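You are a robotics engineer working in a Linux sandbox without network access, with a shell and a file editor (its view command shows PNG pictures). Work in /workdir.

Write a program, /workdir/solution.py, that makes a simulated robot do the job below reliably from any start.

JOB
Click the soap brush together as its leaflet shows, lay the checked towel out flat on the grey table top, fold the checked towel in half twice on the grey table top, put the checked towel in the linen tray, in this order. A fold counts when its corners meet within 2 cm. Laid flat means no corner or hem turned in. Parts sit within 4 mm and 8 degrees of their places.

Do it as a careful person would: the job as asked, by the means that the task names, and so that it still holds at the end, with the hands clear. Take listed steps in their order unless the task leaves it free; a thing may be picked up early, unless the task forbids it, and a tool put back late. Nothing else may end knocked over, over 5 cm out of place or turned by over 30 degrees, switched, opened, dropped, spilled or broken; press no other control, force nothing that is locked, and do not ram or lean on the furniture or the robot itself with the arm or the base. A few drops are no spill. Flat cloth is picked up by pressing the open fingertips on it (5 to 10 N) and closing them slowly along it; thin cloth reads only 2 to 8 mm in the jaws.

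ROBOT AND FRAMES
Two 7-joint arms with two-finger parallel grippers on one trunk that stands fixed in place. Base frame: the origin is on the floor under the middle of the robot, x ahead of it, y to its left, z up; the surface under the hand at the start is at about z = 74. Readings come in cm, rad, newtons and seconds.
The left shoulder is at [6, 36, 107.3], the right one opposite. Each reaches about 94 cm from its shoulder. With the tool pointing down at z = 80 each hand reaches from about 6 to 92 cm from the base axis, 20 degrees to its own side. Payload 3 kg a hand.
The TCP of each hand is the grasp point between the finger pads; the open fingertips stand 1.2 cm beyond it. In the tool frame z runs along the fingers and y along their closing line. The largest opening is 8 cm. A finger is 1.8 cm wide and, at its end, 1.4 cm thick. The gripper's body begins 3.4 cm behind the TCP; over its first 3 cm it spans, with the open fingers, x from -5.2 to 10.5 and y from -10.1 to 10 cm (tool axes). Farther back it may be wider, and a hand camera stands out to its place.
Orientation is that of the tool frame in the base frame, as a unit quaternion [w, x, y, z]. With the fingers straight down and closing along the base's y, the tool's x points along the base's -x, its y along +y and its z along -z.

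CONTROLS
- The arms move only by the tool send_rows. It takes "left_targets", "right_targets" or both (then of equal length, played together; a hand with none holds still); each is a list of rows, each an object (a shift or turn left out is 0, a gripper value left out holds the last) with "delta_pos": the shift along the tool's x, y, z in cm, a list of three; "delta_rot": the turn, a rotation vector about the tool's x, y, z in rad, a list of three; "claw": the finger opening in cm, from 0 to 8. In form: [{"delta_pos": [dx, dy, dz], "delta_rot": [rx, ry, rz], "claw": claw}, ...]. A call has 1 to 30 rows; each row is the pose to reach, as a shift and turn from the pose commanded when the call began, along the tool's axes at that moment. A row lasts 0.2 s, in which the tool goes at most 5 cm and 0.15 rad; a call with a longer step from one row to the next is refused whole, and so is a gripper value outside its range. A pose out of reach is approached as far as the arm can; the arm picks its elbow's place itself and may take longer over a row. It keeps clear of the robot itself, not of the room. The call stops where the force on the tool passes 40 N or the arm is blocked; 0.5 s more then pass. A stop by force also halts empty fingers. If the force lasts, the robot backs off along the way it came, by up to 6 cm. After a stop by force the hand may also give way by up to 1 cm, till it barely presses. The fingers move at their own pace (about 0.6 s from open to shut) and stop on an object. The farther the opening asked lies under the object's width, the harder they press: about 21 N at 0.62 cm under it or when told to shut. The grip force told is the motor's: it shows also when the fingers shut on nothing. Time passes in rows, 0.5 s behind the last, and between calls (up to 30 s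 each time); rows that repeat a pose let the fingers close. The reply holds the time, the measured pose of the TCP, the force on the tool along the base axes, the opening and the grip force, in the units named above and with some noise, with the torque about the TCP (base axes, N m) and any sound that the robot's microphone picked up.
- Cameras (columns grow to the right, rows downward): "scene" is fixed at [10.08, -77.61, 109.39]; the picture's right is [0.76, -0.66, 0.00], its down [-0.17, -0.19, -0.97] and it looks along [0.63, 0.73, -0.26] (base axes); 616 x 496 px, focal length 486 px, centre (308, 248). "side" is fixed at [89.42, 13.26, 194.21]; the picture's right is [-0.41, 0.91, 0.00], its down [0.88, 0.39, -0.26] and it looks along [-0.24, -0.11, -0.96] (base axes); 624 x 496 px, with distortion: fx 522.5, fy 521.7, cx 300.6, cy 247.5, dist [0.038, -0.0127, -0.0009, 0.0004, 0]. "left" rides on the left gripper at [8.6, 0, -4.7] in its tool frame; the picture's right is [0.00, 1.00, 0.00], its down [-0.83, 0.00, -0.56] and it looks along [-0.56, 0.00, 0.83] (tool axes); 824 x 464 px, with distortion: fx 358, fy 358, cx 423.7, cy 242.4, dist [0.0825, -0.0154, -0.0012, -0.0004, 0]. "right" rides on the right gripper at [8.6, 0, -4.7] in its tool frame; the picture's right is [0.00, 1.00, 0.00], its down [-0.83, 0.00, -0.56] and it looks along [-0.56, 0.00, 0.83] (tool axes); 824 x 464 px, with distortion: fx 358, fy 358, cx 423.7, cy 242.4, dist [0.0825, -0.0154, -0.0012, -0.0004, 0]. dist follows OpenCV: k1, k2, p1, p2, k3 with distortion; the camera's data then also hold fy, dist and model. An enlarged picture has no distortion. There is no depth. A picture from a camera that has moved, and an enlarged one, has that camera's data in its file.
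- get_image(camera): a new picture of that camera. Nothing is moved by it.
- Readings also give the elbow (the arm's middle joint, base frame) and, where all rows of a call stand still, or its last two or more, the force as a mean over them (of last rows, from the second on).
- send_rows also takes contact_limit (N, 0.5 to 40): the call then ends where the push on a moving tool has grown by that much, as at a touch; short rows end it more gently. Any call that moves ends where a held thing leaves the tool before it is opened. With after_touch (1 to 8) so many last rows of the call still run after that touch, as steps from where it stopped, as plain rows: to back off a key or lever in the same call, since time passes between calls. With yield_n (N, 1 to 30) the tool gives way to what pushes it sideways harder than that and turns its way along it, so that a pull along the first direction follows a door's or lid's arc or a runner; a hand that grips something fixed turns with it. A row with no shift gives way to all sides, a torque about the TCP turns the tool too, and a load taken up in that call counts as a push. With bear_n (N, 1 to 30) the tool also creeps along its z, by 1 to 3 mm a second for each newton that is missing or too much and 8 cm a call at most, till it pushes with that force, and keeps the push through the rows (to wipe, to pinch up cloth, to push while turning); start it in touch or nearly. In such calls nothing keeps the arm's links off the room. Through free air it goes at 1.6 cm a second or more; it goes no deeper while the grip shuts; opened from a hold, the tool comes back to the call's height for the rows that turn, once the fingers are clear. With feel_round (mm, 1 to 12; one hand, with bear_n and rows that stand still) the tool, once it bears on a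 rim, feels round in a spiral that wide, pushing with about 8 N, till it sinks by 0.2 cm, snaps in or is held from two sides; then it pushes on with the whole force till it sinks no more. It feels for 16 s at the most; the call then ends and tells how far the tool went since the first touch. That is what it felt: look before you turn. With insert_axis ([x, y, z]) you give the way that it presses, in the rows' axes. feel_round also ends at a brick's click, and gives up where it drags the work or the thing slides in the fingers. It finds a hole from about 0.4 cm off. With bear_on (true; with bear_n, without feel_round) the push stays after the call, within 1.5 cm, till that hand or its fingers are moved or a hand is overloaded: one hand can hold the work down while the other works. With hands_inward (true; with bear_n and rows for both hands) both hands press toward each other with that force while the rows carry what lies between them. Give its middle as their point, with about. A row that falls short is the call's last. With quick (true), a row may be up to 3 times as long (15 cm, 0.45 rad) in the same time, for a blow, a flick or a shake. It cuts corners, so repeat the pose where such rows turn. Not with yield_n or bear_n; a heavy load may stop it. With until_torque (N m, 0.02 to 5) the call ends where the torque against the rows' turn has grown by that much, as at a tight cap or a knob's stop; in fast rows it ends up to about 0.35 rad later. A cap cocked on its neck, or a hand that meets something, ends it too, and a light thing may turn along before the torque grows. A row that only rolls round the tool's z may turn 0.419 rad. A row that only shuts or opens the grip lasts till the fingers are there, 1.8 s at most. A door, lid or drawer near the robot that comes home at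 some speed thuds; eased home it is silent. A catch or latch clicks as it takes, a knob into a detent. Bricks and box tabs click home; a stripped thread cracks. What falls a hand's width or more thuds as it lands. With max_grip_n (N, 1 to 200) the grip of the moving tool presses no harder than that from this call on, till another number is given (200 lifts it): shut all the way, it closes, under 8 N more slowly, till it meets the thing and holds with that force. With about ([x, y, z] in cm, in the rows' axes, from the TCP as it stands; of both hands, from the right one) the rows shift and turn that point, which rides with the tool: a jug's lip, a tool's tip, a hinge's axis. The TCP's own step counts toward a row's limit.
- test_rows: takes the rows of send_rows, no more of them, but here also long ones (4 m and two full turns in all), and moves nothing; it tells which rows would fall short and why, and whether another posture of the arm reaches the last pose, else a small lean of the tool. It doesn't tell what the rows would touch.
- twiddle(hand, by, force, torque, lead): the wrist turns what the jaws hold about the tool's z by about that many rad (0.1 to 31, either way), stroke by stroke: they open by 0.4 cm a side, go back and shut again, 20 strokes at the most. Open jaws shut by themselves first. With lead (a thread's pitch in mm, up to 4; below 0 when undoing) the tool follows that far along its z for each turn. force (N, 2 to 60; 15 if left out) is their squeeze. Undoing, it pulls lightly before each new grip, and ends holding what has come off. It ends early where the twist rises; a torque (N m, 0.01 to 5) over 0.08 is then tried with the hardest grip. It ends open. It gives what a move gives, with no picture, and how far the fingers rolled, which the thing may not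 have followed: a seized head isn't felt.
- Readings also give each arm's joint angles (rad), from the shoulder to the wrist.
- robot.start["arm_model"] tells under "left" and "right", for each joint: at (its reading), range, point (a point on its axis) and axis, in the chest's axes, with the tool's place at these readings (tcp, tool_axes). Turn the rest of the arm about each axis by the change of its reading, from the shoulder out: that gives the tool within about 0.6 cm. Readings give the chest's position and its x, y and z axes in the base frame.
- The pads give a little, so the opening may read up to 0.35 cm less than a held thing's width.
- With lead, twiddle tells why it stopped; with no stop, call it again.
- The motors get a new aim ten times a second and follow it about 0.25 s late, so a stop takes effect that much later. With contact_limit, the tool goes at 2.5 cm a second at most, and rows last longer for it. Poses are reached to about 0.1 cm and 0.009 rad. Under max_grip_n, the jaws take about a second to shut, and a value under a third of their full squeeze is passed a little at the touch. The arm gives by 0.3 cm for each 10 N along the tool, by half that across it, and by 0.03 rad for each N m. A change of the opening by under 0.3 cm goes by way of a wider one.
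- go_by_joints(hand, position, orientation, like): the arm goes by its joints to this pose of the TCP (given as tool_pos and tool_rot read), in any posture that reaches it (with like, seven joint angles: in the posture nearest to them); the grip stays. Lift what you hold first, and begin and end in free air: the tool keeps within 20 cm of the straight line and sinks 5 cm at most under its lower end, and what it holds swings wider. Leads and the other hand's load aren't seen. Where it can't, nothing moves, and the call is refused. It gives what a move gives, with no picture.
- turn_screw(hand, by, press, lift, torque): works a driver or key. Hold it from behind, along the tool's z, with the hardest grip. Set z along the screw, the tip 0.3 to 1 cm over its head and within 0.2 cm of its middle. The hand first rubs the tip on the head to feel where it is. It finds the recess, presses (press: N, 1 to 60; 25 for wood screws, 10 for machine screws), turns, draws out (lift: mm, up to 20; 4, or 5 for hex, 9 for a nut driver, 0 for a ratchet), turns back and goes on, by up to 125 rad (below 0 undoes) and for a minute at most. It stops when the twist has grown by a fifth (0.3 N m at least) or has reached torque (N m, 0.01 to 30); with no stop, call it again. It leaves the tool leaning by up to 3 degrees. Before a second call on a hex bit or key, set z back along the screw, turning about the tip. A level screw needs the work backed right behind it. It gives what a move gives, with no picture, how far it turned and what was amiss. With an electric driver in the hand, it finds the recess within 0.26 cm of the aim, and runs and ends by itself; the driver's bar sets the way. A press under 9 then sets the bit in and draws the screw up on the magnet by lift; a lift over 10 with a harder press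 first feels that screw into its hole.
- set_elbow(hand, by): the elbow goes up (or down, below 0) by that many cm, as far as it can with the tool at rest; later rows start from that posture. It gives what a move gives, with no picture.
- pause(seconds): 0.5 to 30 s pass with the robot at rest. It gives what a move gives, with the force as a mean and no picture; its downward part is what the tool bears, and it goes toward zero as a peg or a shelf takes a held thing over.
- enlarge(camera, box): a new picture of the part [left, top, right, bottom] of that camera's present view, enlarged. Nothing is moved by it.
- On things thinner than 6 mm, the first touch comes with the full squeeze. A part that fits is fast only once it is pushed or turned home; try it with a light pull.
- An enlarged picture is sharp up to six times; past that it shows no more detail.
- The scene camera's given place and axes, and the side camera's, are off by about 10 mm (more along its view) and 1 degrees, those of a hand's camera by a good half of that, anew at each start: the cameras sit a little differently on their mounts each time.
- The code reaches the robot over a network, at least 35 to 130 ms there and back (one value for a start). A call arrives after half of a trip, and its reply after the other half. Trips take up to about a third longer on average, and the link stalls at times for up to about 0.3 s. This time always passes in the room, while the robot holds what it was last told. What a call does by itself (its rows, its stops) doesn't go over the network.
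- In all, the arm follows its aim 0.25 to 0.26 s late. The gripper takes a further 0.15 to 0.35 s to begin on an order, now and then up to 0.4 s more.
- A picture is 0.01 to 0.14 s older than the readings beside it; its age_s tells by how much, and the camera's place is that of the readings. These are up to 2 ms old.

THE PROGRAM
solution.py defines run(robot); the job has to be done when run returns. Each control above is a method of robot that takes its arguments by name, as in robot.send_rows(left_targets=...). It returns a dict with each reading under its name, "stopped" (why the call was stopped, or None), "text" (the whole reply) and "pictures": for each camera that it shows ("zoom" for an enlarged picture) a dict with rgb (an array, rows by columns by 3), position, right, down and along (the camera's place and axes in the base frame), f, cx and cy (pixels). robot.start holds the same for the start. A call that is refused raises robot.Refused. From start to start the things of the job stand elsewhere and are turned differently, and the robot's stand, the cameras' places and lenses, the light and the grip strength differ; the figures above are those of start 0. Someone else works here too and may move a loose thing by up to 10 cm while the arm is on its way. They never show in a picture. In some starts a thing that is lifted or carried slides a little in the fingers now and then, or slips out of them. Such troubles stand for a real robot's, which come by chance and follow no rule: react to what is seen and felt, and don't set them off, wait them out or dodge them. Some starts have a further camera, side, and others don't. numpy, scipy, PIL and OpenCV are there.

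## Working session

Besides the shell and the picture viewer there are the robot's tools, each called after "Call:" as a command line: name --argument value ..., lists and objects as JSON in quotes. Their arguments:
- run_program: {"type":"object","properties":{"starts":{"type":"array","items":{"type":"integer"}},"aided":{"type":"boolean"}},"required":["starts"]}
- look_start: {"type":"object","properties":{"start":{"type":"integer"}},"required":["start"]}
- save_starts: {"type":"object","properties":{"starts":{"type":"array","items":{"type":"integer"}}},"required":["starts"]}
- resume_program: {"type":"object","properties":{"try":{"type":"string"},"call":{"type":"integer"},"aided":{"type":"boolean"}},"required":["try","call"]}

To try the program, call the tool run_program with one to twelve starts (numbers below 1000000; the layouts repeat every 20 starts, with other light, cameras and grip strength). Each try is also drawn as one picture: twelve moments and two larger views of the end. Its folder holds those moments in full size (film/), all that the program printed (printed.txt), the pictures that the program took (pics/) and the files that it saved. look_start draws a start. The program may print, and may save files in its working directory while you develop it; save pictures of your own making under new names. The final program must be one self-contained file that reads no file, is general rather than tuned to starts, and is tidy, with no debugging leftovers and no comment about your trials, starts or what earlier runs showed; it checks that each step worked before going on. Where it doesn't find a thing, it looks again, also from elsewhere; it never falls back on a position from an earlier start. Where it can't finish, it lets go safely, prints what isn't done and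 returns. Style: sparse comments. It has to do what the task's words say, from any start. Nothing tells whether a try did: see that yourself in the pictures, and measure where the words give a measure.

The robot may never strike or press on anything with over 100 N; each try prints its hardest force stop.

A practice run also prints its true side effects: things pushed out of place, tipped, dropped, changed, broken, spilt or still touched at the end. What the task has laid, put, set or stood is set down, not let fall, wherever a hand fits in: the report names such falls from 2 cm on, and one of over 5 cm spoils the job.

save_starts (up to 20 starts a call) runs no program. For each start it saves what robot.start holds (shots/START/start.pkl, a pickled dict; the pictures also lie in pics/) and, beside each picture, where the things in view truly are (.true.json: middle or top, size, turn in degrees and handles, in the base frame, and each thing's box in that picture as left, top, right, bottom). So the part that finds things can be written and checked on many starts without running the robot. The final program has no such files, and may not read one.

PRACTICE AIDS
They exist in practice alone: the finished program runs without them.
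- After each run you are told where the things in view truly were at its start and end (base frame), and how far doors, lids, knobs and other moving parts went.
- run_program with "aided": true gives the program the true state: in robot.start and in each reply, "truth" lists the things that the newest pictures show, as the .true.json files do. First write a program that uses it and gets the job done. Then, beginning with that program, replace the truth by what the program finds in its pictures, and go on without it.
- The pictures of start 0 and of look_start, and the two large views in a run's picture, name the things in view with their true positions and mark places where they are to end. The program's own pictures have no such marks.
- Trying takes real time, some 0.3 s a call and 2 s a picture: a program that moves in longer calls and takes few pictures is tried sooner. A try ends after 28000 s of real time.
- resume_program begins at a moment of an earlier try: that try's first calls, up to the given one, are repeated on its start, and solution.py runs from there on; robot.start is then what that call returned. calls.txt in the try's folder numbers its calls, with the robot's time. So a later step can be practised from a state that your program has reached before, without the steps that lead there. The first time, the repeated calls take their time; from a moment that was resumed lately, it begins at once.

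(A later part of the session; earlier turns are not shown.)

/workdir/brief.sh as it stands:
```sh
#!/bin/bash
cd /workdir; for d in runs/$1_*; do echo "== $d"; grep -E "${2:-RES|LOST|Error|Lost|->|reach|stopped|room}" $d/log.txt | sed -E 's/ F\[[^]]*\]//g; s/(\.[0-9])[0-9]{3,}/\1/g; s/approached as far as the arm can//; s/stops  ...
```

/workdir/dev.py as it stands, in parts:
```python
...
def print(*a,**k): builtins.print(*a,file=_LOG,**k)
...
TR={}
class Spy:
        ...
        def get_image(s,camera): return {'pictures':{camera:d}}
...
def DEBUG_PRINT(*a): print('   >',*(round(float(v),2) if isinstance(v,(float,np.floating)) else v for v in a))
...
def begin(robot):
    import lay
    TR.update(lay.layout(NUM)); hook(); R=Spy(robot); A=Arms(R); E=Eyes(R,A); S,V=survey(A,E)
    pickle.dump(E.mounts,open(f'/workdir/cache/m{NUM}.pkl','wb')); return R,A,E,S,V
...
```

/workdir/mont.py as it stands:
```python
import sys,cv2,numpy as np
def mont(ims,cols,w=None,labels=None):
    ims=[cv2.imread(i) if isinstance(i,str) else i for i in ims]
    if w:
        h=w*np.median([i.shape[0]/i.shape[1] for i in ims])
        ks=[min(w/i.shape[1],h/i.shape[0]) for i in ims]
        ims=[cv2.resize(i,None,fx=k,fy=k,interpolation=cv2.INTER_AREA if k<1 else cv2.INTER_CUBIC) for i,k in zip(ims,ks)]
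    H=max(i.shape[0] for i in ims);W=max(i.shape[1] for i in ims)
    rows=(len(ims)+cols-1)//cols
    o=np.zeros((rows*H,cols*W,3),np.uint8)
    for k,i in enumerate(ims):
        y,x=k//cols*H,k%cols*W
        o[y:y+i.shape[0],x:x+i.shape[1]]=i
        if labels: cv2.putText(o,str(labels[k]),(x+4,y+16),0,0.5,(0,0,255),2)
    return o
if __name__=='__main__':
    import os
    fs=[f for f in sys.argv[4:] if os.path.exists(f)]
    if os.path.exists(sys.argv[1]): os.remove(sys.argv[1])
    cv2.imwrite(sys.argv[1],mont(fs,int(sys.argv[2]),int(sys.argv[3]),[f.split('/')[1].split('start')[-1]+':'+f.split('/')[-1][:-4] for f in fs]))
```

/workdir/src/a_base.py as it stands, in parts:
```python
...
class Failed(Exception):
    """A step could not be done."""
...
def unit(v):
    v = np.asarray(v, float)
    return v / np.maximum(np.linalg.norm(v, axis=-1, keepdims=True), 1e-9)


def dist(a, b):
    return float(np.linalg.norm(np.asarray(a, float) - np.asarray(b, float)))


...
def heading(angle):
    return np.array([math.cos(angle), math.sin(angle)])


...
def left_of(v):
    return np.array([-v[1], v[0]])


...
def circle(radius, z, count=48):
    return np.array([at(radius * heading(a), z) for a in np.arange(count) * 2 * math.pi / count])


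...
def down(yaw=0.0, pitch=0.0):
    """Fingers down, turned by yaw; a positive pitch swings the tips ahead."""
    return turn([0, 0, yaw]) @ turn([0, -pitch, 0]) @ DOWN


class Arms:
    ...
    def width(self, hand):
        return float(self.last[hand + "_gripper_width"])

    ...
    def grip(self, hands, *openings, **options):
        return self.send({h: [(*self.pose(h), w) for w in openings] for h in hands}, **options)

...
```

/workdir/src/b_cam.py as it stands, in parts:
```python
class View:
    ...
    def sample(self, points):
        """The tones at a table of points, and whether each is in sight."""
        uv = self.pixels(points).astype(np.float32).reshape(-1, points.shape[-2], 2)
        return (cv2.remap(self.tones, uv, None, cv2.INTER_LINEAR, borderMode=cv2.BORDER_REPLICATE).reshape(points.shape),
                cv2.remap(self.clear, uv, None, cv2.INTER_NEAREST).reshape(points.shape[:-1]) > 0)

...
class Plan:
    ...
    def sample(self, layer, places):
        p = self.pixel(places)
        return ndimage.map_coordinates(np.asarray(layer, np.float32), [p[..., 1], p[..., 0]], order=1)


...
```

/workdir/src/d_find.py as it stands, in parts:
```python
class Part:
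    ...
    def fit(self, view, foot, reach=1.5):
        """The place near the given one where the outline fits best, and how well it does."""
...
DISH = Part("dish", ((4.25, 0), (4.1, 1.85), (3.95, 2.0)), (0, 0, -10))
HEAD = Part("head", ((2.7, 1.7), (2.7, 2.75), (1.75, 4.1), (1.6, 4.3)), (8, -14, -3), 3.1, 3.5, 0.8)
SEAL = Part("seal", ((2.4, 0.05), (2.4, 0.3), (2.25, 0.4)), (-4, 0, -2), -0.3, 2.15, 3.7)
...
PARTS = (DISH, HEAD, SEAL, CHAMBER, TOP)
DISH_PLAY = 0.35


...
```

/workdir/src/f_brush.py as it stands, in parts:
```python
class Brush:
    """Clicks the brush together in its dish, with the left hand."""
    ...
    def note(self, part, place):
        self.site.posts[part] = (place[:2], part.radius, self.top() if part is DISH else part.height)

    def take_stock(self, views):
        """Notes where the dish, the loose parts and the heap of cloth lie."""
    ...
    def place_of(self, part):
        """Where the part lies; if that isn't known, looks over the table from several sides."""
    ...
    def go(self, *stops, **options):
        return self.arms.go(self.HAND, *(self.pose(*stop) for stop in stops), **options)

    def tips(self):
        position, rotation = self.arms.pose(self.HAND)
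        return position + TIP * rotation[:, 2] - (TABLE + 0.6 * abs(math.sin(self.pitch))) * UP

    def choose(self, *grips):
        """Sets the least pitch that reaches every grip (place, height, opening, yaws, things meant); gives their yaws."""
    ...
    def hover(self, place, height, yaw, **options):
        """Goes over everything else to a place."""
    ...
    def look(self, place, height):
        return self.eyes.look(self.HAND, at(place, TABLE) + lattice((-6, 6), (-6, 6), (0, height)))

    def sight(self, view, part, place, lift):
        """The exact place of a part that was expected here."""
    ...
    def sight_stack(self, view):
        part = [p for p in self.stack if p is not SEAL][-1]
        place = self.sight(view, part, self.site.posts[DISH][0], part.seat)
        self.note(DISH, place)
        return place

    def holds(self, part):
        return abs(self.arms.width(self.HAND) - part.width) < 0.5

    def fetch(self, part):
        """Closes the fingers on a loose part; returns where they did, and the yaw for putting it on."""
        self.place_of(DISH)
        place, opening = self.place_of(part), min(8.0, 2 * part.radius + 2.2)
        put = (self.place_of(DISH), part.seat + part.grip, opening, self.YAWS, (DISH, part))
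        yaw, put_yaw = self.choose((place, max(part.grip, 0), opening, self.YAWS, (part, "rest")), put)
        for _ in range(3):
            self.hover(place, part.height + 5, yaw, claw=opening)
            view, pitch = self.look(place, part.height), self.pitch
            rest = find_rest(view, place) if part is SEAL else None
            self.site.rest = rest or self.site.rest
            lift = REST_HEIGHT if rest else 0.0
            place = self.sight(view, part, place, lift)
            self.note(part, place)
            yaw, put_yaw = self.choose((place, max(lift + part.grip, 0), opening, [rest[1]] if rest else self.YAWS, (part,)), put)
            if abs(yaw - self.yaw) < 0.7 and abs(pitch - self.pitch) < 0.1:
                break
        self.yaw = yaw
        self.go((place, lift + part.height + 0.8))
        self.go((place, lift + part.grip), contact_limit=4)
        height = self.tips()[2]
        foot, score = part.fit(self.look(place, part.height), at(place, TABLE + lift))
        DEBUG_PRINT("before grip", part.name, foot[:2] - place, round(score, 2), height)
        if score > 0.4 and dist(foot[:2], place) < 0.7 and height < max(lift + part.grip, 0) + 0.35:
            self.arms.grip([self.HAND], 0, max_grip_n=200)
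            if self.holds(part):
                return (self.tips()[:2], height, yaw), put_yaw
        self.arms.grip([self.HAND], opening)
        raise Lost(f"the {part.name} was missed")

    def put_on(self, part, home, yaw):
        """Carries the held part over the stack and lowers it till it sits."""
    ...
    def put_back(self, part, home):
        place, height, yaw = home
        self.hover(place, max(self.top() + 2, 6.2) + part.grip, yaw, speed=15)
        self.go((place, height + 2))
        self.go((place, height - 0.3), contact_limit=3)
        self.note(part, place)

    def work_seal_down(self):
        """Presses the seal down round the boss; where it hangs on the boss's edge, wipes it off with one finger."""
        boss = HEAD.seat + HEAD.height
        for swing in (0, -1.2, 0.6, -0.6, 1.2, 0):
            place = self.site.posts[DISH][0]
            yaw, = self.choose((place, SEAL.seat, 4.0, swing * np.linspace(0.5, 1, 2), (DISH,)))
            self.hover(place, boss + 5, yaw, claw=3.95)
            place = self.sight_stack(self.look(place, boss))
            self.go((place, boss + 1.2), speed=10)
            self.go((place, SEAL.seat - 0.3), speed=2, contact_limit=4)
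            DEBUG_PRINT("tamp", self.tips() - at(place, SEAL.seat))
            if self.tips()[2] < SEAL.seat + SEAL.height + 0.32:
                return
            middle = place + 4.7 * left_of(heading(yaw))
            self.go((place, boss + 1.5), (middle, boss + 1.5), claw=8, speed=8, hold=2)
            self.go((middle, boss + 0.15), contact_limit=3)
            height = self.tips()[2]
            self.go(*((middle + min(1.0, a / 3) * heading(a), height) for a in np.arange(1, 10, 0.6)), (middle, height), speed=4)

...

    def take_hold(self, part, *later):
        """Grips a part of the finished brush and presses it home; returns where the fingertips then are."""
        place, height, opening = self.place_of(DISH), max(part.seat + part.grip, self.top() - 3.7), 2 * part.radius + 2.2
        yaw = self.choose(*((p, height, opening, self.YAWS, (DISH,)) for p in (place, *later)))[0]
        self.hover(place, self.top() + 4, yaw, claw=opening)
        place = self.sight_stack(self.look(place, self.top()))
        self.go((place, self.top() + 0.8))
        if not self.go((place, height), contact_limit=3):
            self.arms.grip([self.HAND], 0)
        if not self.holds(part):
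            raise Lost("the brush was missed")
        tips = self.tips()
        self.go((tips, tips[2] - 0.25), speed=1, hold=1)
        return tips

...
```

```bash
cd /workdir && ./brief.sh 028 'RES|LOST|Error|Lost|Failed|pull|reach|pop|tamp' 150
```

```text
== runs/028_start1
RES edge [64.95 20.75]
   > LOST the seal slipped out
RES brush False [69.2  8.1 75. ] [0.0, 0.0, -0.05]/0 [-2.0, 6.7, 33.9]/19 [-13.4, 24.2, -4.2]/0 [8.3, 9.2, -8.05]/0
RES calls 62
    raise Failed(f"the {part.name} does not stand on the table")
<run_path>.Failed: the seal does not stand on the table
== runs/028_start10
RES edge [50.78 20.  ]
   > tamp [-0.13  0.12  0.47]
RES brush True [52.6 22.1 75. ] [0.1, 0.0, -0.05]/0 [0.0, 0.0, 0.0]/0 [0.1, 0.0, 0.0]/0 [0.1, 0.0, -0.05]/0
RES brush True [50.7 33.4 75. ] [0.0, -0.2, 0.05]/0 [0.0, -0.2, 0.1]/0 [0.0, -0.2, 0.0]/0 [0.0, -0.3, 0.05]/0
   > pull 0.04 0.33 [0.03 0.04 0.92]
RES brush True [50.7 33.4 75. ] [0.0, -0.1, -0.05]/0 [-0.1, -0.1, 0.0]/0 [0.0, -0.1, 0.0]/0 [0.0, -0.1, -0.05]/0
RES calls 113
== runs/028_start11
RES edge [66.1  38.75]
   > tamp [ 0.04 -0.03  0.67]
RES brush False [62.4 49.7 75. ] [-0.1, 0.1, -0.05]/0 [-0.1, 0.6, 0.9]/24 [0.3, -25.7, -4.2]/0 [-4.4, -17.3, -8.05]/0
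RES calls 72
    raise Failed(f"the {part.name} does not stand on the table")
<run_path>.Failed: the seal does not stand on the table
== runs/028_start12
RES edge [51.33 22.75]
   > tamp [ 0.01 -0.02  1.63]
   > tamp [ 0.08 -0.03  0.48]
   > LOST the push top is not where it was
RES brush True [61.7 16.8 75. ] [-0.1, -0.1, -0.05]/0 [-0.1, -0.1, 0.0]/0 [-0.1, -0.1, 0.0]/0 [-0.1, -0.1, -0.05]/0
RES brush True [50.5 33.3 75. ] [0.1, -0.1, 0.15]/0 [0.0, -0.1, 0.1]/0 [0.1, -0.1, 0.1]/0 [0.1, -0.1, 0.05]/0
   > pull 0.1 0.25 [-0.03 -0.05  1.02]
RES brush True [50.5 33.3 75. ] [0.0, -0.2, -0.05]/0 [0.0, -0.2, 0.0]/0 [0.0, -0.2, 0.0]/0 [0.0, -0.2, -0.05]/0
RES calls 129
== runs/028_start13
RES edge [61.38 20.  ]
   > tamp [ 0.06 -0.05  1.78]
   > tamp [-0.06 -0.1   1.62]
   > tamp [-0.1  -0.01  0.46]
RES brush True [72.6 10.6 75. ] [-0.1, -0.1, -0.05]/0 [-0.1, -0.1, 0.0]/0 [-0.1, -0.1, 0.0]/0 [-0.1, -0.1, -0.05]/0
RES brush True [60.4 33.5 75. ] [-0.1, -0.1, 0.15]/0 [-0.1, -0.1, 0.1]/0 [-0.1, -0.1, 0.1]/0 [-0.1, -0.1, 0.05]/0
   > pull 0.04 0.27 [ 0.04 -0.07  1.02]
RES brush True [60.4 33.5 75. ] [-0.2, 0.0, -0.05]/0 [-0.1, 0.0, 0.0]/0 [-0.2, 0.0, 0.0]/0 [-0.2, 0.0, -0.05]/0
RES calls 127
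== runs/028_start2
RES edge [66.05 22.5 ]
   > tamp [-0.04  0.01  1.74]
   > tamp [0.06 0.04 1.3 ]
   > tamp [ 0.07 -0.08  0.47]
RES brush True [65.3 18.9 75. ] [0.0, -0.2, -0.05]/0 [-0.1, -0.3, 0.0]/0 [0.0, -0.2, 0.0]/0 [0.0, -0.2, -0.05]/0
RES brush False [65.6 33.3 75. ] [0.0, -0.3, 0.05]/1 [-0.1, -0.3, 0.1]/1 [0.0, -0.3, 0.0]/1 [0.0, -0.4, 0.05]/1
   > pull 0.04 0.13 [-0.24 -0.11  0.72]
RES brush True [65.6 33.2 75. ] [0.0, -0.1, -0.05]/0 [0.0, -0.1, 0.0]/0 [0.0, -0.1, 0.0]/0 [0.0, -0.1, -0.05]/0
RES calls 126
== runs/028_start3
RES edge [61.03 34.75]
   > tamp [-0.07 -0.02  1.76]
   > tamp [0.15 0.11 0.46]
RES brush True [68.2 29.2 75. ] [0.1, 0.0, -0.05]/0 [0.1, 0.0, 0.0]/0 [0.1, 0.0, 0.0]/0 [0.1, 0.0, -0.05]/0
RES brush True [60.5 48.5 75. ] [-0.1, -0.1, 0.15]/0 [-0.1, -0.1, 0.2]/0 [-0.1, -0.1, 0.2]/0 [-0.1, -0.1, 0.15]/0
   > pull 0.06 0.17 [-0.01 -0.    0.68]
RES brush True [60.5 48.5 75. ] [-0.2, 0.1, -0.05]/0 [-0.2, 0.1, 0.0]/0 [-0.2, 0.1, 0.0]/0 [-0.2, 0.1, -0.05]/0
RES calls 118
== runs/028_start5
RES edge [55.63 19.75]
   > tamp [0.04 0.03 1.24]
   > tamp [-0.04  0.05  0.45]
   > LOST the chamber slipped out
RES brush True [61.5 17.7 75. ] [0.2, 0.0, -0.05]/0 [0.2, 0.0, 0.0]/0 [0.2, 0.0, 0.0]/0 [0.2, 0.0, -0.05]/0
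RES brush True [55.8 33.4 75. ] [0.0, -0.1, 0.05]/0 [0.0, -0.1, 0.0]/0 [0.0, -0.1, 0.0]/0 [0.0, -0.1, -0.05]/0
   > pull 0.03 0.23 [-0.03  0.    0.81]
RES brush True [55.8 33.4 75. ] [0.0, -0.1, -0.05]/0 [0.0, -0.1, 0.0]/0 [0.0, -0.1, 0.0]/0 [0.0, -0.1, -0.05]/0
RES calls 149
== runs/028_start7
RES edge [61.58 32.75]
   > tamp [-0.15 -0.05  1.65]
   > tamp [-0.06  0.04  0.48]
RES brush True [74.1 18.8 75. ] [0.1, -0.1, -0.05]/0 [0.1, -0.1, 0.0]/0 [0.1, -0.1, 0.0]/0 [0.1, -0.1, -0.05]/0
RES brush True [59.3 43.2 75. ] [0.0, 0.0, 0.05]/1 [0.0, 0.0, 0.0]/1 [0.0, 0.0, 0.0]/1 [0.0, 0.0, -0.05]/1
   > pull 0.05 0.26 [ 0.1  -0.01  0.81]
RES brush True [59.3 43.1 75. ] [0.0, 0.1, -0.05]/0 [-0.1, 0.1, 0.0]/0 [0.0, 0.1, 0.0]/0 [0.0, 0.1, -0.05]/0
RES calls 118
== runs/028_start8
RES edge [59.88 27.5 ]
   > tamp [0.02 0.03 0.49]
RES brush True [65.  16.3 75. ] [0.0, -0.2, -0.05]/0 [0.0, -0.2, 0.0]/0 [0.0, -0.2, 0.0]/0 [0.0, -0.2, -0.05]/0
RES brush True [60.6 38.5 75. ] [-0.1, 0.0, 0.05]/1 [-0.1, 0.0, 0.1]/1 [-0.1, 0.0, 0.0]/1 [-0.1, 0.0, -0.05]/1
   > pull 0.04 0.19 [-0.07 -0.01  0.84]
RES brush True [60.6 38.5 75. ] [-0.2, 0.0, -0.05]/0 [-0.2, 0.0, 0.0]/0 [-0.2, 0.0, 0.0]/0 [-0.2, 0.0, -0.05]/0
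RES calls 114
```

```bash
cd /workdir && grep -n -A22 "sight seal" runs/028_start1/log.txt | cut -c1-140 | head -40; grep -A22 "touch seal" runs/028_start11/log.txt | cut -c1-140 | head -16; ls runs/028_start1/d | grep png | tail -14 | tr '\n' ' '; ls runs/028_start11/d | grep png | tail -16 | tr '\n' ' '
```

```text
26:   > sight seal [66.54 25.23] [-0.32 -0.03] 0.82
27-38 [55|43.9] fetch<mount l:[66.6,25.2,77.2] w6.98 g0 F[0,0,0]
28-39 [55|45.2] fetch<mount l:[66.5,25.2,75.5] w6.98 g0 F[1,0,1]
29-   > before grip seal [-0.04 -0.07] 0.8 0.34
30-41 [58|47.5] fetch<mount l:[66.5,25.2,75.6] w2.12 g35 F[-1,0,0]
31-42 [62|51.1] hover<put_on l:[69.2,8.2,85.3] w1.63 g35 F[-1,0,-1]
32-   > LOST the seal slipped out
33-43 [64|52.5] mount<assemble l:[69.2,8.2,85.3] w6.34 g0 F[0,0,0]
34-44 [66|54.4] hover<sits l:[69.3,8.1,85.3] w8.01 g0 F[1,0,0]
35-   > sits seal 5.38 5.23 5.29
36-46 [68|55.9] place_of<fetch l:[65.3,8.2,97.3] w8.01 g0 F[1,0,0]
37-47 [70|57.9] place_of<fetch l:[70.1,24.0,112.2] w8.01 g0 F[1,-1,0]
38-49 [73|60.5] place_of<fetch l:[64.9,5.2,112.4] w8.01 g0 F[-1,0,0]
39-     sheet mid [ 64.79 -16.41] L[20.6  18.71] W[18.6  19.95] rag 4.0 blunt 5.0 area 351
40-51 [77|62.8] place_of<fetch l:[61.0,5.0,124.3] w8.01 g0 F[0,0,-1]
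41-52 [78|64.3] place_of<fetch l:[64.8,8.2,112.5] w8.01 g0 F[0,0,-1]
42-54 [81|66.9] place_of<fetch l:[62.4,-3.5,111.6] w8.01 g0 F[1,0,0]
43-     sheet mid [ 64.76 -16.42] L[18.43 20.05] W[18.66 20.64] rag 3.9 blunt 4.8 area 350
44-56 [85|69.5] place_of<fetch l:[58.5,-3.3,123.5] w8.01 g0 F[0,0,-1]
45-57 [88|72.5] place_of<fetch l:[70.7,34.1,111.9] w8.01 g0 F[-1,-1,0]
46-59 [92|75.2] place_of<fetch l:[66.8,12.2,112.5] w8.01 g0 F[0,0,0]
47-     sheet mid [ 64.73 -16.44] L[20.59 18.92] W[18.93 19.73] rag 4.1 blunt 4.9 area 355
48-RES brush False [69.2  8.1 75. ] [0.0, 0.0, -0.05]/0 [-2.0, 6.7, 33.9]/19 [-13.4, 24.2, -4.2]/0 [8.3, 9.2, -8.05]/0
   > touch seal [ 0.15 -0.15  1.73] 
46 [66|53.0] put_on<mount l:[62.2,50.2,80.5] w2.14 g29 F[0,0,-1]
47 [68|55.2] put_on<mount l:[62.3,50.2,80.5] w4.96 g0 F[0,0,0]
48 [70|56.2] put_on<mount l:[62.4,50.2,79.3] w4.96 g0 F[0,0,1]
49 [71|57.5] put_on<mount l:[62.4,50.2,79.2] w6.34 g0 F[0,0,-1]
50 [72|59.1] hover<work_seal_down l:[62.3,49.8,85.4] w3.91 g0 F[0,0,0]
   > sight head [62.27 49.82] [-0.04 -0.03] 0.65
52 [73|60.2] work_seal_down<mount l:[62.2,49.7,81.4] w3.91 g0 F[1,0,1]
53 [75|62.3] work_seal_down<mount l:[62.3,49.8,79.6] w3.91 g0 F[0,0,1] touch
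   > tamp [ 0.04 -0.03  0.67]
54 [76|63.9] hover<sits l:[62.3,49.8,85.4] w7.92 g0 F[0,0,0]
   > sits seal 5.35 3.27 5.22
56 [78|65.2] place_of<fetch l:[58.2,50.0,97.4] w7.92 g0 F[-1,0,-1]
57 [79|67.2] place_of<fetch l:[68.6,37.8,112.7] w7.92 g0 F[0,1,0]
59 [81|69.9] place_of<fetch l:[66.9,18.6,111.9] w7.92 g0 F[0,0,0]
     sheet mid [65.12  2.25] L[23.89 22.79] W[17.66 16.18] rag 3.8 blunt 4.4 area 352
027_mount_left.png 030_mount_left.png 035_mount_left.png 037_mount_left.png 040_mount_left.png 045_mount_left.png 048_fetch_left.png 050_fetch_left.png 053_fetch_left.png 055_fetch_left.png 058_fetch_left.png 060_fetch_left.png 061_brush_truth_left.png 062_brush_truth_scene.png 027_mount_left.png 030_mount_left.png 035_mount_left.png 037_mount_left.png 040_mount_left.png 043_mount_left.png 051_mount_left.png 055_mount_left.png 058_fetch_left.png 060_fetch_left.png 063_fetch_left.png 065_fetch_left.png 068_fetch_left.png 070_fetch_left.png 071_brush_truth_left.png 072_brush_truth_scene.png 
```

```bash
cd /workdir && python3 mont.py v/a.jpg 4 340 runs/028_start1/d/{037,040,045,048}_*.png runs/028_start11/d/{040,043,051,055}_*.png
```

```text
(no output)
```

View /workdir/v/a.jpg

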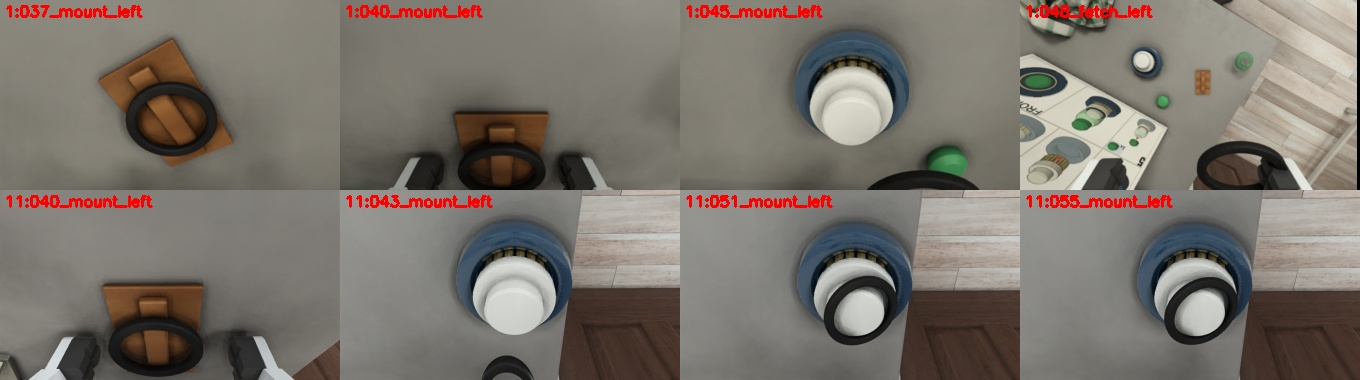

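```bash
cd /workdir; ls runs | tr '\n' ' ' | cut -c1-1500; echo; grep -h -A4 "before grip seal" runs/02[0-3]_*/log.txt | grep -vE "^--|before" | sed -E 's/\[[0-9]+\|[0-9.]+\]//' | cut -c1-90 | head -30; grep -i -h "seal" runs/00[3-6]_*/log.txt | cut -c1-170 | head -30
```

```text
002_start10 003_start10 004_start10 005_start10 006_start10 006_start3 006_start4 006_start7 007_start11 007_start16 007_start23 007_start3 007_start36 007_start6 008_start16 008_start23 008_start3 008_start36 008_start43 008_start56 009_start3 010_start36 011_start36 012_start36 013_start36 014_start36 015_start36 016_start36 017_start36 018_start36 019_start36 020_start0 020_start10 020_start11 020_start14 020_start16 020_start3 020_start5 020_start7 021_start36 022_start0 022_start1 022_start2 022_start3 022_start4 022_start5 022_start6 022_start7 022_start8 022_start9 023_start10 023_start11 023_start12 023_start13 023_start14 023_start15 023_start16 023_start17 023_start18 023_start19 024_start0 024_start17 024_start19 024_start4 024_start6 024_start9 025_start6 026_start6 027_start9 028_start1 028_start10 028_start11 028_start12 028_start13 028_start2 028_start3 028_start5 028_start7 028_start8 

[55|30.8] brush seal gripped l:[61.94, 33.16, 75.77] w2.13 g35.5 F[0.09 0.13 0.02] 
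{'name': 'brush seal', 'centre': [52.7, 22.2, 80.1], 'size': [4.8, 4.8, 0.4], 'yaw': -90.0, 'tilt': 0, 'foot_top_z': [79.9, 80.3]}
{'name': 'brush seal', 'centre': [52.7, 21.9, 79.5], 'size': [4.8, 4.8, 0.4], 'yaw': -90.0, 'tilt': 0, 'foot_top_z': [79.2, 79.7]}
{'name': 'brush seal', 'centre': [52.7, 21.8, 79.5], 'size': [4.8, 4.8, 0.4], 'yaw': -90.0, 'tilt': 0, 'foot_top_z': [79.2, 79.7]}
{'name': 'brush seal', 'centre': [52.7, 21.8, 78.6], 'size': [4.8, 4.8, 0.4], 'yaw': -92.0, 'tilt': 16, 'foot_top_z': [77.5, 79.7]}
[57|35.0] brush seal gripped l:[71.53, 45.96, 75.55] w2.14 g40.6 F[-0.29  0.13 -0.1 ] 
{'name': 'brush seal', 'centre': [68.3, 29.3, 80.1], 'size': [4.8, 4.8, 0.4], 'yaw': -90.0, 'tilt': 0, 'foot_top_z': [79.9, 80.3]}
{'name': 'brush seal', 'centre': [68.5, 29.4, 79.7], 'size': [4.8, 4.8, 0.4], 'yaw': -90.0, 'tilt': 0, 'foot_top_z': [79.5, 79.9]}
{'name': 'brush seal', 'centre': [68.6, 29.3, 79.7], 'size': [4.8, 4.8, 0.4], 'yaw': -90.0, 'tilt': 0, 'foot_top_z': [79.4, 79.9]}
{'name': 'brush seal', 'centre': [68.6, 29.2, 77.9], 'size': [4.8, 4.8, 0.4], 'yaw': -90.0, 'tilt': 0, 'foot_top_z': [77.7, 78.1]}
[49|32.6] brush seal gripped l:[78.64, 33.68, 75.89] w2.17 g22.4 F[-0.27 -0.17  0.01] 
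{'name': 'brush seal', 'centre': [63.4, 21.8, 80.0], 'size': [4.8, 4.8, 0.4], 'yaw': -89.0, 'tilt': 0, 'foot_top_z': [79.7, 80.2]}
{'name': 'brush seal', 'centre': [63.5, 21.4, 79.3], 'size': [4.8, 4.8, 0.4], 'yaw': -89.0, 'tilt': 0, 'foot_top_z': [79.1, 79.6]}
{'name': 'brush seal', 'centre': [63.6, 21.4, 79.3], 'size': [4.8, 4.8, 0.4], 'yaw': -89.0, 'tilt': 0, 'foot_top_z': [79.1, 79.5]}
{'name': 'brush seal', 'centre': [63.4, 21.5, 78.5], 'size': [4.8, 4.8, 0.4], 'yaw': -96.0, 'tilt': 13, 'foot_top_z': [77.6, 79.5]}
[51|34.5] brush seal gripped l:[69.18, 41.36, 76.33] w0.01 g23.3 F[-0.03  0.02 -0.13] 
{'name': 'brush seal', 'centre': [69.8, 39.7, 74.9], 'size': [4.8, 4.8, 0.4], 'yaw': -65.0, 'tilt': 14, 'foot_top_z': [74.1, 75.7]}
{'name': 'brush seal', 'centre': [69.8, 39.7, 74.9], 'size': [4.8, 4.8, 0.4], 'yaw': -65.0, 'tilt': 14, 'foot_top_z': [74.1, 75.7]}
{'name': 'brush seal', 'centre': [69.8, 39.7, 74.9], 'size': [4.8, 4.8, 0.4], 'yaw': -65.0, 'tilt': 14, 'foot_top_z': [74.1, 75.7]}
{'name': 'brush seal', 'centre': [69.8, 39.7, 74.9], 'size': [4.8, 4.8, 0.4], 'yaw': -65.0, 'tilt': 14, 'foot_top_z': [74.1, 75.7]}
```

```bash
cd /workdir && python3 - <<'EOF'
import cv2,glob,numpy as np
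a=cv2.imread(glob.glob('runs/028_start1/d/048_*.png')[0])[300:464,400:760]
b=cv2.imread(glob.glob('runs/028_start1/d/061_*.png')[0])[300:464,400:760]
c=cv2.imread(glob.glob('runs/028_start11/d/040_*.png')[0]); c=c[c.shape[0]-280:,100:716]
cv2.imwrite('v/a.jpg',np.hstack([cv2.resize(x,(540,246)) for x in (a,b,c)]))
EOF
```

```text
(no output)
```

View /workdir/v/a.jpg

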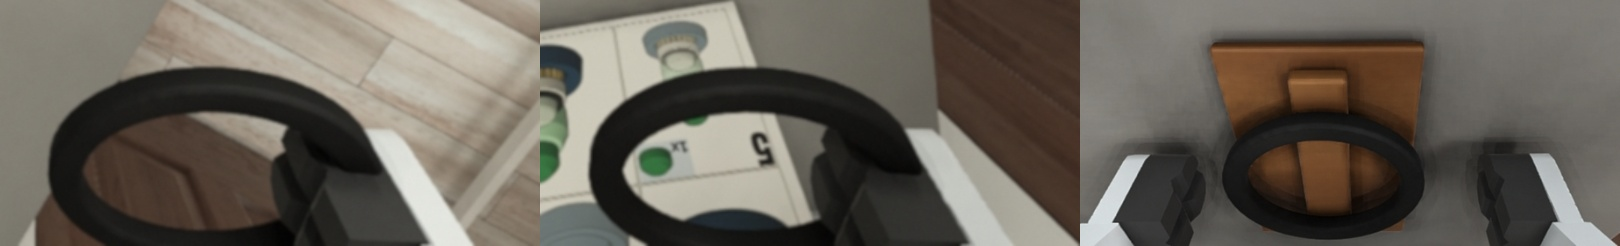

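```bash
cd /workdir && python3 - <<'EOF'
s=open('src/f_brush.py').read()
s=s.replace("self.arms.grip([self.HAND], 0, max_grip_n=200)\n            if self.holds(part):","self.arms.grip([self.HAND], 0, max_grip_n=SEAL_GRIP if part is SEAL else 200)\n            if self.holds(part):")
a=s.index("    def work_seal_down"); b=s.index("    def take_hold")
s=s[:a]+'''    def seat_seal(self):
        """Presses the seal down round the boss; where it hangs on the boss's edge, wipes it off with one finger."""
        boss = HEAD.seat + HEAD.height
        pressed = False
        for swing in (0, 0.6, -1.2, -0.6, 1.2) * 2:
            place = self.place_of(DISH)
            yaw, = self.choose((place, SEAL.seat, 4.0, (swing, swing / 2), (DISH,)))
            self.hover(place, boss + 5, yaw, claw=8)
            view = self.look(place, boss)
            place = self.sight_stack(view)
            ring = circle(2.17, SEAL.seat + 0.3)
            ring = ring[ring @ unit((view.eye - at(place, 0)) * [1, 1, 0]) > -0.3]
            crown, collar = (view.sample(p + at(place, TABLE))[0][:, 0] for p in (circle(1.45, boss), ring))
            hangs, shows = crown.min() < crown.max() - 0.6, np.mean(collar < crown.max() - 0.9)
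            DEBUG_PRINT("seal hangs", hangs, shows)
            if not hangs and (shows == 0 or (shows == 1 and pressed)):
                return shows == 1
            if hangs:
                middle = place + 4.7 * left_of(heading(yaw))
                self.go((middle, boss + 1.2), speed=10, hold=1)
                self.go((middle, boss + 0.15), contact_limit=3)
                height = self.tips()[2]
                DEBUG_PRINT("stir", height - boss)
                self.go(*((middle + min(1.0, a / 3) * heading(a), height) for a in np.arange(1, 10, 0.6)),
                        (middle, height), (middle, boss + 1.5), speed=4)
            self.go((place, boss + 1.5), speed=10, claw=3.95, hold=3)
            self.go((place, SEAL.seat - 0.3), speed=2, contact_limit=4)
            DEBUG_PRINT("tamp", self.tips() - at(place, SEAL.seat))
            pressed = self.tips()[2] < SEAL.seat + SEAL.height + 0.3
            self.go((place, boss + 1.5), speed=10)
        raise Failed("the seal does not go down round the head's boss")

    def mount(self, part):
        for _ in range(8):
            home = None
            try:
                home, yaw = self.fetch(part)
                self.put_on(part, home, yaw)
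            except Lost as e:
                DEBUG_PRINT("LOST", e)
                if home and self.arms.width(self.HAND) > 0.3:
                    self.put_back(part, home)
                self.arms.grip([self.HAND], min(8.0, 2 * part.radius + 1.5))
            if home and self.sits(part):
                self.stack.append(part)
                self.site.posts.pop(part, None)
                self.note(DISH, self.site.posts[DISH][0])
                return
        raise Failed(f"the {part.name} could not be put on")

    def sits(self, part):
        """Whether the part shows in its place on the stack."""
        top = max(self.top(), part.seat + part.height)
        for _ in range(3):
            with contextlib.suppress(Lost):
                if part is SEAL:
                    return self.seat_seal()
                place = self.place_of(DISH)
                yaw, = self.choose((place, top, 8.0, self.YAWS, (DISH,)))
                self.hover(place, top + 5, yaw, claw=8)
                view = self.look(place, top)
                place = self.sight(view, DISH, place, 0)
                foot, score = part.fit(view, at(place, TABLE + part.seat))
                DEBUG_PRINT("sits", part.name, foot[:2] - place, score)
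                return score > 0.55 and dist(foot[:2], place) < 0.7
        return False

'''+s[b:]
open('src/f_brush.py','w').write(s)
s=open('src/d_find.py').read().replace("DISH_PLAY = 0.35\n","DISH_PLAY = 0.25\nSEAL_GRIP = 8\n"); open('src/d_find.py','w').write(s)
EOF
cat > solution.py <<'EOF'
exec(open('/workdir/dev.py').read())
@guarded
def run(robot):
    global SEAL_GRIP
    SHOW.clear(); R,A,E,S,V=begin(robot); B=Brush(A,E,S)
    B.take_stock(V); A.go("right", (np.array([38, -46, TABLE + 36]), down())); B.mount(HEAD)
    def st(tag):
        R.get_image(camera='left'); R.get_image(camera='scene'); t=TR['brush seal']; print('RES',tag,(np.array(t['centre'])-at(TR['bristle head']['centre'],77.9)).round(1),t['tilt'],'w',A.width('left'))
    f=B.put_on
    def g(*a): f(*a); st('put')
    B.put_on=g
    for k,SEAL_GRIP in enumerate((8,4,8,4)):
        B.mount(SEAL); st(f'done{SEAL_GRIP}'); B.stack.pop()
        if k==3: break
        p=np.array(TR['bristle head']['centre'][:2]); home=np.array(TR['ring rest']['centre'][:2])
        for w in (4.5,4.35,4.6,4.2):
            B.yaw,=B.choose((home,0.4,7,[S.rest[1]],(SEAL,)))
            B.go((p,6),claw=6,hold=2); B.go((p,3.7),contact_limit=3); A.grip(['left'],w); B.go((p,6.3),speed=6)
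            R.get_image(camera='left')
            if TR['brush seal']['centre'][2]>79.5 and TR['bristle head']['centre'][2]<77.3: break
            B.go((p,3.7),contact_limit=3); A.grip(['left'],6)
        else: print('RES no reset'); return
        A.grip(['left'],0,max_grip_n=8); B.hover(home,1.5,B.yaw); B.go((home,0.4),contact_limit=3); A.grip(['left'],3,4,5,7); B.note(SEAL,home)
EOF
```

```text
(no output)
```

Call:
run_program --starts '[1,11,14,15,16,18]' --aided true

```text
start 1: the program ran to its end; ended at 121 s after 96 calls; force stops 0; side effects: none; picture: runs/029_start1/film.png
truly, at the start (base frame, cm): brush dish middle [69.2, 8.1, 75.0], turned 172.0 degrees; bristle head middle [53.7, 17.1, 76.1], turned 58.0 degrees; brush seal middle [66.5, 25.2, 74.9], turned -61.0 degrees; soap chamber middle [55.8, 32.3, 76.2], turned 100.0 degrees; push top middle [77.5, 17.3, 74.9], turned -159.0 degrees; checked towel middle [64.2, -15.6, 75.9], its own corners [[57.5, -6.3, 74.1], [67.0, -11.5, 74.1], [70.7, -12.6, 74.1], [56.0, -28.0, 74.1]], 22% lying open; grey table top top [77.8, -9.8, 74.0], turned -90.0 degrees; linen tray top [71.9, -42.3, 74.6], turned -99.0 degrees; ring rest middle [66.5, 25.2, 74.3], turned -61.0 degrees
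truly, at the end (base frame, cm): brush dish middle [69.3, 8.1, 75.0], turned 172.0 degrees; bristle head middle [69.2, 7.9, 76.9], turned 49.0 degrees; brush seal middle [69.1, 7.9, 77.9], turned -98.0 degrees; soap chamber middle [55.8, 32.3, 76.2], turned 100.0 degrees; push top middle [77.5, 17.3, 74.9], turned -159.0 degrees; checked towel middle [64.2, -15.6, 75.9], its own corners [[57.5, -6.3, 74.1], [67.0, -11.5, 74.1], [70.7, -12.6, 74.1], [56.0, -28.0, 74.1]], 22% lying open; grey table top top [77.8, -9.8, 74.0], turned -90.0 degrees; linen tray top [71.9, -42.3, 74.6], turned -99.0 degrees; ring rest middle [66.5, 25.3, 74.3], turned -61.0 degrees; soap brush leaflet middle [93.1, 1.0, 87.3], turned -93.0 degrees

start 11: the program ran to its end; ended at 109 s after 74 calls; force stops 0; side effects: palm seal is still touched; picture: runs/029_start11/film.png
truly, at the start (base frame, cm): brush dish middle [62.4, 49.7, 75.0], turned 35.0 degrees; bristle head middle [50.2, 36.5, 76.1], turned -31.0 degrees; brush seal middle [81.9, 43.9, 74.9], turned -75.0 degrees; soap chamber middle [62.7, 24.0, 76.2], turned -55.0 degrees; push top middle [58.0, 32.4, 74.9], turned 65.0 degrees; checked towel middle [64.7, 3.2, 75.9], its own corners [[60.0, 15.0, 74.1], [68.7, 9.0, 74.1], [71.5, 7.4, 74.1], [55.9, -5.2, 74.1]], 22% lying open; grey table top top [77.7, 5.2, 74.0], turned -90.0 degrees; linen tray top [72.5, -24.0, 74.6], turned -93.0 degrees; linen tray middle [72.5, -24.0, 75.4], turned -93.0 degrees; soap brush leaflet middle [96.1, 14.8, 87.3], turned -89.0 degrees; ring rest middle [81.9, 43.9, 74.3], turned -75.0 degrees
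truly, at the end (base frame, cm): brush dish middle [62.4, 49.7, 75.0], turned 35.0 degrees; bristle head middle [62.4, 49.8, 76.9], turned -26.0 degrees; brush seal middle [68.3, 26.0, 111.6], turned -103.0 degrees; soap chamber middle [62.7, 24.0, 76.2], turned -55.0 degrees; push top middle [58.0, 32.4, 74.9], turned 65.0 degrees; checked towel middle [64.7, 3.2, 75.9], its own corners [[60.0, 15.0, 74.1], [68.7, 9.0, 74.1], [71.5, 7.4, 74.1], [55.9, -5.2, 74.1]], 22% lying open; grey table top top [77.7, 5.2, 74.0], turned -90.0 degrees; linen tray top [72.5, -24.0, 74.6], turned -93.0 degrees; soap brush leaflet middle [96.1, 14.8, 87.3], turned -89.0 degrees; ring rest middle [81.9, 43.7, 74.3], turned -74.0 degrees
truly, parts that move: door lever turns from 0 (shut) to 40 (open) degrees: -0 at the start, -0 to -0 on the way, -0 at the end

start 14: the program ran to its end; ended at 118 s after 91 calls; force stops 0; side effects: none; picture: runs/029_start14/film.png
truly, at the start (base frame, cm): brush dish middle [61.7, 20.5, 75.0], turned -95.0 degrees; bristle head middle [71.4, 17.2, 76.1], turned -105.0 degrees; brush seal middle [74.2, 35.4, 74.9], turned -91.0 degrees; soap chamber middle [51.3, 5.6, 76.2], turned 163.0 degrees; push top middle [47.4, 13.2, 74.9], turned -37.0 degrees; checked towel middle [65.8, -6.9, 76.0], its own corners [[58.6, 2.8, 74.1], [68.3, -2.5, 74.1], [71.8, -4.0, 74.7], [56.8, -15.8, 74.2]], 21% lying open; grey table top top [67.8, -9.8, 74.0], turned -90.0 degrees; linen tray top [63.1, -42.5, 74.6], turned -80.0 degrees; ring rest middle [74.2, 35.4, 74.3], turned -91.0 degrees; soap brush leaflet middle [88.4, 10.2, 87.3], turned -90.0 degrees; linen tray middle [63.1, -42.5, 75.4], turned -80.0 degrees
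truly, at the end (base frame, cm): brush dish middle [61.5, 20.5, 75.0], turned -95.0 degrees; bristle head middle [61.4, 20.7, 76.9], turned -100.0 degrees; brush seal middle [61.5, 20.7, 77.9], turned -79.0 degrees; soap chamber middle [51.3, 5.6, 76.2], turned 163.0 degrees; push top middle [47.4, 13.2, 74.9], turned -37.0 degrees; checked towel middle [65.8, -6.9, 76.0], its own corners [[58.6, 2.8, 74.1], [68.3, -2.5, 74.1], [71.8, -4.0, 74.7], [56.8, -15.8, 74.2]], 21% lying open; linen tray top [63.1, -42.5, 74.6], turned -80.0 degrees; ring rest middle [74.2, 35.4, 74.3], turned -91.0 degrees; soap brush leaflet middle [88.4, 10.2, 87.3], turned -90.0 degrees; linen tray middle [63.1, -42.5, 75.4], turned -80.0 degrees
truly, parts that move: door lever turns from 0 (shut) to 40 (open) degrees: -0 at the start, -0 to -0 on the way, -0 at the end

start 15: the program ran to its end; ended at 99 s after 88 calls; force stops 0; side effects: none; picture: runs/029_start15/film.png
truly, at the start (base frame, cm): brush dish middle [60.9, 15.6, 75.0], turned -157.0 degrees; bristle head middle [49.2, 25.3, 76.1], turned 86.0 degrees; brush seal middle [59.8, 30.5, 74.9], turned -100.0 degrees; soap chamber middle [70.1, 27.8, 76.2], turned 66.0 degrees; push top middle [47.9, 35.1, 74.9], turned 42.0 degrees; checked towel middle [57.9, -9.4, 75.7], its own corners [[52.3, 1.6, 74.1], [60.8, -4.2, 74.1], [63.6, -3.5, 74.1], [50.3, -20.4, 74.4]], 24% lying open; grey table top top [72.8, -4.8, 74.0], turned -90.0 degrees; linen tray top [73.7, -39.0, 74.6], turned -87.0 degrees; ring rest middle [59.8, 30.5, 74.3], turned -100.0 degrees; linen tray middle [73.7, -39.0, 75.4], turned -87.0 degrees; soap brush leaflet middle [90.6, 9.7, 87.3], turned -84.0 degrees
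truly, at the end (base frame, cm): brush dish middle [60.9, 15.6, 75.0], turned -157.0 degrees; bristle head middle [61.1, 15.6, 76.9], turned 90.0 degrees; brush seal middle [61.1, 15.6, 77.9], turned -88.0 degrees; soap chamber middle [70.1, 27.8, 76.2], turned 66.0 degrees; push top middle [47.9, 35.1, 74.9], turned 42.0 degrees; checked towel middle [57.9, -9.4, 75.7], its own corners [[52.3, 1.6, 74.1], [60.8, -4.2, 74.1], [63.6, -3.5, 74.1], [50.3, -20.4, 74.4]], 24% lying open; grey table top top [72.8, -4.8, 74.0], turned -90.0 degrees; linen tray top [73.7, -39.0, 74.6], turned -87.0 degrees; ring rest middle [59.8, 30.5, 74.3], turned -100.0 degrees; soap brush leaflet middle [90.6, 9.7, 87.3], turned -84.0 degrees

start 16: the program ran to its end; ended at 106 s after 88 calls; force stops 0; side effects: none; picture: runs/029_start16/film.png
truly, at the start (base frame, cm): brush dish middle [70.4, 36.5, 75.0], turned -102.0 degrees; bristle head middle [57.2, 30.4, 76.1], turned -48.0 degrees; brush seal middle [81.8, 43.0, 74.9], turned -111.0 degrees; soap chamber middle [70.4, 25.1, 76.2], turned 56.0 degrees; push top middle [51.4, 44.2, 74.9], turned -26.0 degrees; checked towel middle [67.7, -0.6, 75.9], its own corners [[59.9, 7.8, 74.1], [69.4, 3.6, 74.1], [71.4, 5.4, 74.1], [60.2, -8.5, 75.6]], 21% lying open; grey table top top [77.7, 5.2, 74.0], turned -90.0 degrees; linen tray top [69.7, -29.5, 74.6], turned -95.0 degrees; ring rest middle [81.8, 43.0, 74.3], turned -111.0 degrees
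truly, at the end (base frame, cm): brush dish middle [70.4, 36.6, 75.0], turned -102.0 degrees; bristle head middle [70.3, 36.3, 76.9], turned -50.0 degrees; brush seal middle [70.3, 36.4, 77.9], turned -100.0 degrees; soap chamber middle [70.4, 25.1, 76.2], turned 56.0 degrees; push top middle [51.4, 44.2, 74.9], turned -26.0 degrees; checked towel middle [67.7, -0.6, 75.9], its own corners [[59.9, 7.8, 74.1], [69.4, 3.6, 74.1], [71.4, 5.4, 74.1], [60.2, -8.5, 75.6]], 21% lying open; grey table top top [77.7, 5.2, 74.0], turned -90.0 degrees; linen tray top [69.7, -29.5, 74.6], turned -95.0 degrees; ring rest middle [81.8, 43.0, 74.3], turned -111.0 degrees; soap brush leaflet middle [95.3, 15.5, 87.3], turned -96.0 degrees

start 18: the program ran to its end; ended at 129 s after 101 calls; force stops 0; side effects: none; picture: runs/029_start18/film.png
truly, at the start (base frame, cm): brush dish middle [52.1, 2.8, 75.0], turned -83.0 degrees; bristle head middle [59.0, 19.9, 76.1], turned 75.0 degrees; brush seal middle [71.7, 26.4, 74.9], turned -64.0 degrees; soap chamber middle [63.2, 30.1, 76.2], turned -175.0 degrees; push top middle [66.4, 6.6, 74.9], turned -170.0 degrees; checked towel middle [63.3, -15.4, 75.9], its own corners [[59.7, -3.3, 74.1], [68.0, -9.9, 74.1], [67.4, -11.2, 74.4], [53.1, -27.9, 74.1]], 22% lying open; grey table top top [72.8, -14.8, 74.0], turned -90.0 degrees; linen tray top [73.7, -50.2, 74.6], turned -87.0 degrees; ring rest middle [71.7, 26.4, 74.3], turned -64.0 degrees; linen tray middle [73.7, -50.2, 75.4], turned -87.0 degrees; soap brush leaflet middle [91.8, 1.6, 87.3], turned -93.0 degrees
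truly, at the end (base frame, cm): brush dish middle [52.1, 2.4, 75.0], turned -82.0 degrees; bristle head middle [52.0, 2.4, 76.9], turned 71.0 degrees; brush seal middle [52.0, 2.4, 78.6], turned -94.0 degrees; soap chamber middle [63.2, 30.1, 76.2], turned -175.0 degrees; push top middle [66.4, 6.6, 74.9], turned -170.0 degrees; checked towel middle [63.3, -15.4, 75.9], its own corners [[59.7, -3.3, 74.1], [68.0, -9.9, 74.1], [67.4, -11.2, 74.4], [53.1, -27.9, 74.1]], 22% lying open; grey table top top [72.8, -14.8, 74.0], turned -90.0 degrees; linen tray top [73.7, -50.2, 74.6], turned -87.0 degrees; ring rest middle [71.7, 26.4, 74.3], turned -64.0 degrees; soap brush leaflet middle [91.8, 1.6, 87.3], turned -93.0 degrees
truly, parts that move: door lever turns from 0 (shut) to 40 (open) degrees: -0 at the start, -0 to -0 on the way, -0 at the end
```

```bash
cd /workdir && ./brief.sh 029 'RES|LOST|Error|Lost|Failed|reach|tamp|hangs|stir|sight dish' 100 | tr -s ' ' | tr '\n' ';' | sed 's/== /\n/g; s/RES put/\n  put/g'
```

```text
runs/029_start1; > sight dish [69.3 8.12] [-0.09 0.09] 0.75; > sight dish [69.3 8.13] [0. 0.01] 0.62; > LOST the seal was missed;
  put [0. 0.1 0. ] 0 w 6.29; > seal hangs False 1.0; > tamp [0.04 0. 0.48]; > seal hangs False 1.0;RES done8 [0. 0. 0.] 0 w 7.97;RES no reset;
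runs/029_start11; > LOST the head is not where it was; > sight dish [62.42 49.81] [0.12 0.01] 0.75; > sight dish [62.42 49.8 ] [ 0. -0.01] 0.64; > LOST the seal slipped out; > seal hangs False 0.0; > LOST the seal is not where it was; raise Failed(f"the {part.name} does not stand on the table");<run_path>.Failed: the seal does not stand on the table;
runs/029_start14; > sight dish [61.78 20.47] [ 0.03 -0.05] 0.75; > sight dish [61.75 20.48] [-0.03 0.01] 0.63;
  put [ 0.1 -0.3 0.9] 24 w 6.31; > seal hangs True 0.38; > stir 0.17; > tamp [-0. 0.06 0.48]; > seal hangs False 1.0;RES done8 [-0.1 0. 0. ] 0 w 8.01;RES no reset;
runs/029_start15; > sight dish [60.96 15.56] [-0.01 0.08] 0.75; > sight dish [60.97 15.57] [0.01 0.01] 0.65;
  put [0. 0. 0.] 0 w 6.29; > seal hangs False 1.0; > tamp [0. 0.09 0.48]; > seal hangs False 1.0;RES done8 [0. 0.1 0. ] 0 w 7.95;RES no reset;
runs/029_start16; > sight dish [70.57 36.58] [-0.04 -0.05] 0.75; > sight dish [70.56 36.56] [-0.01 -0.01] 0.66;
  put [0. 0. 0.] 0 w 6.26; > seal hangs False 1.0; > tamp [0.07 0.02 0.47]; > seal hangs False 1.0;RES done8 [0. 0. 0.] 0 w 8.0;RES no reset;
runs/029_start18; > sight dish [52.1 2.77] [-0.01 0.09] 0.76; > sight dish [52.14 2.78] [0.04 0.01] 0.65;
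  put [ 0.1 -0.1 0.8] 20 w 6.3; > seal hangs True 0.38; > stir 0.12; > tamp [-0.1 -0.06 1.28]; > seal hangs False 0.42; > tamp [-0.05 0.02 0.93]; > seal hangs False 1.0; > tamp [ 0.05 -0.05 0.48]; > seal hangs False 1.0;RES done8 [0. 0. 0.] 0 w 7.96;RES no reset;
```

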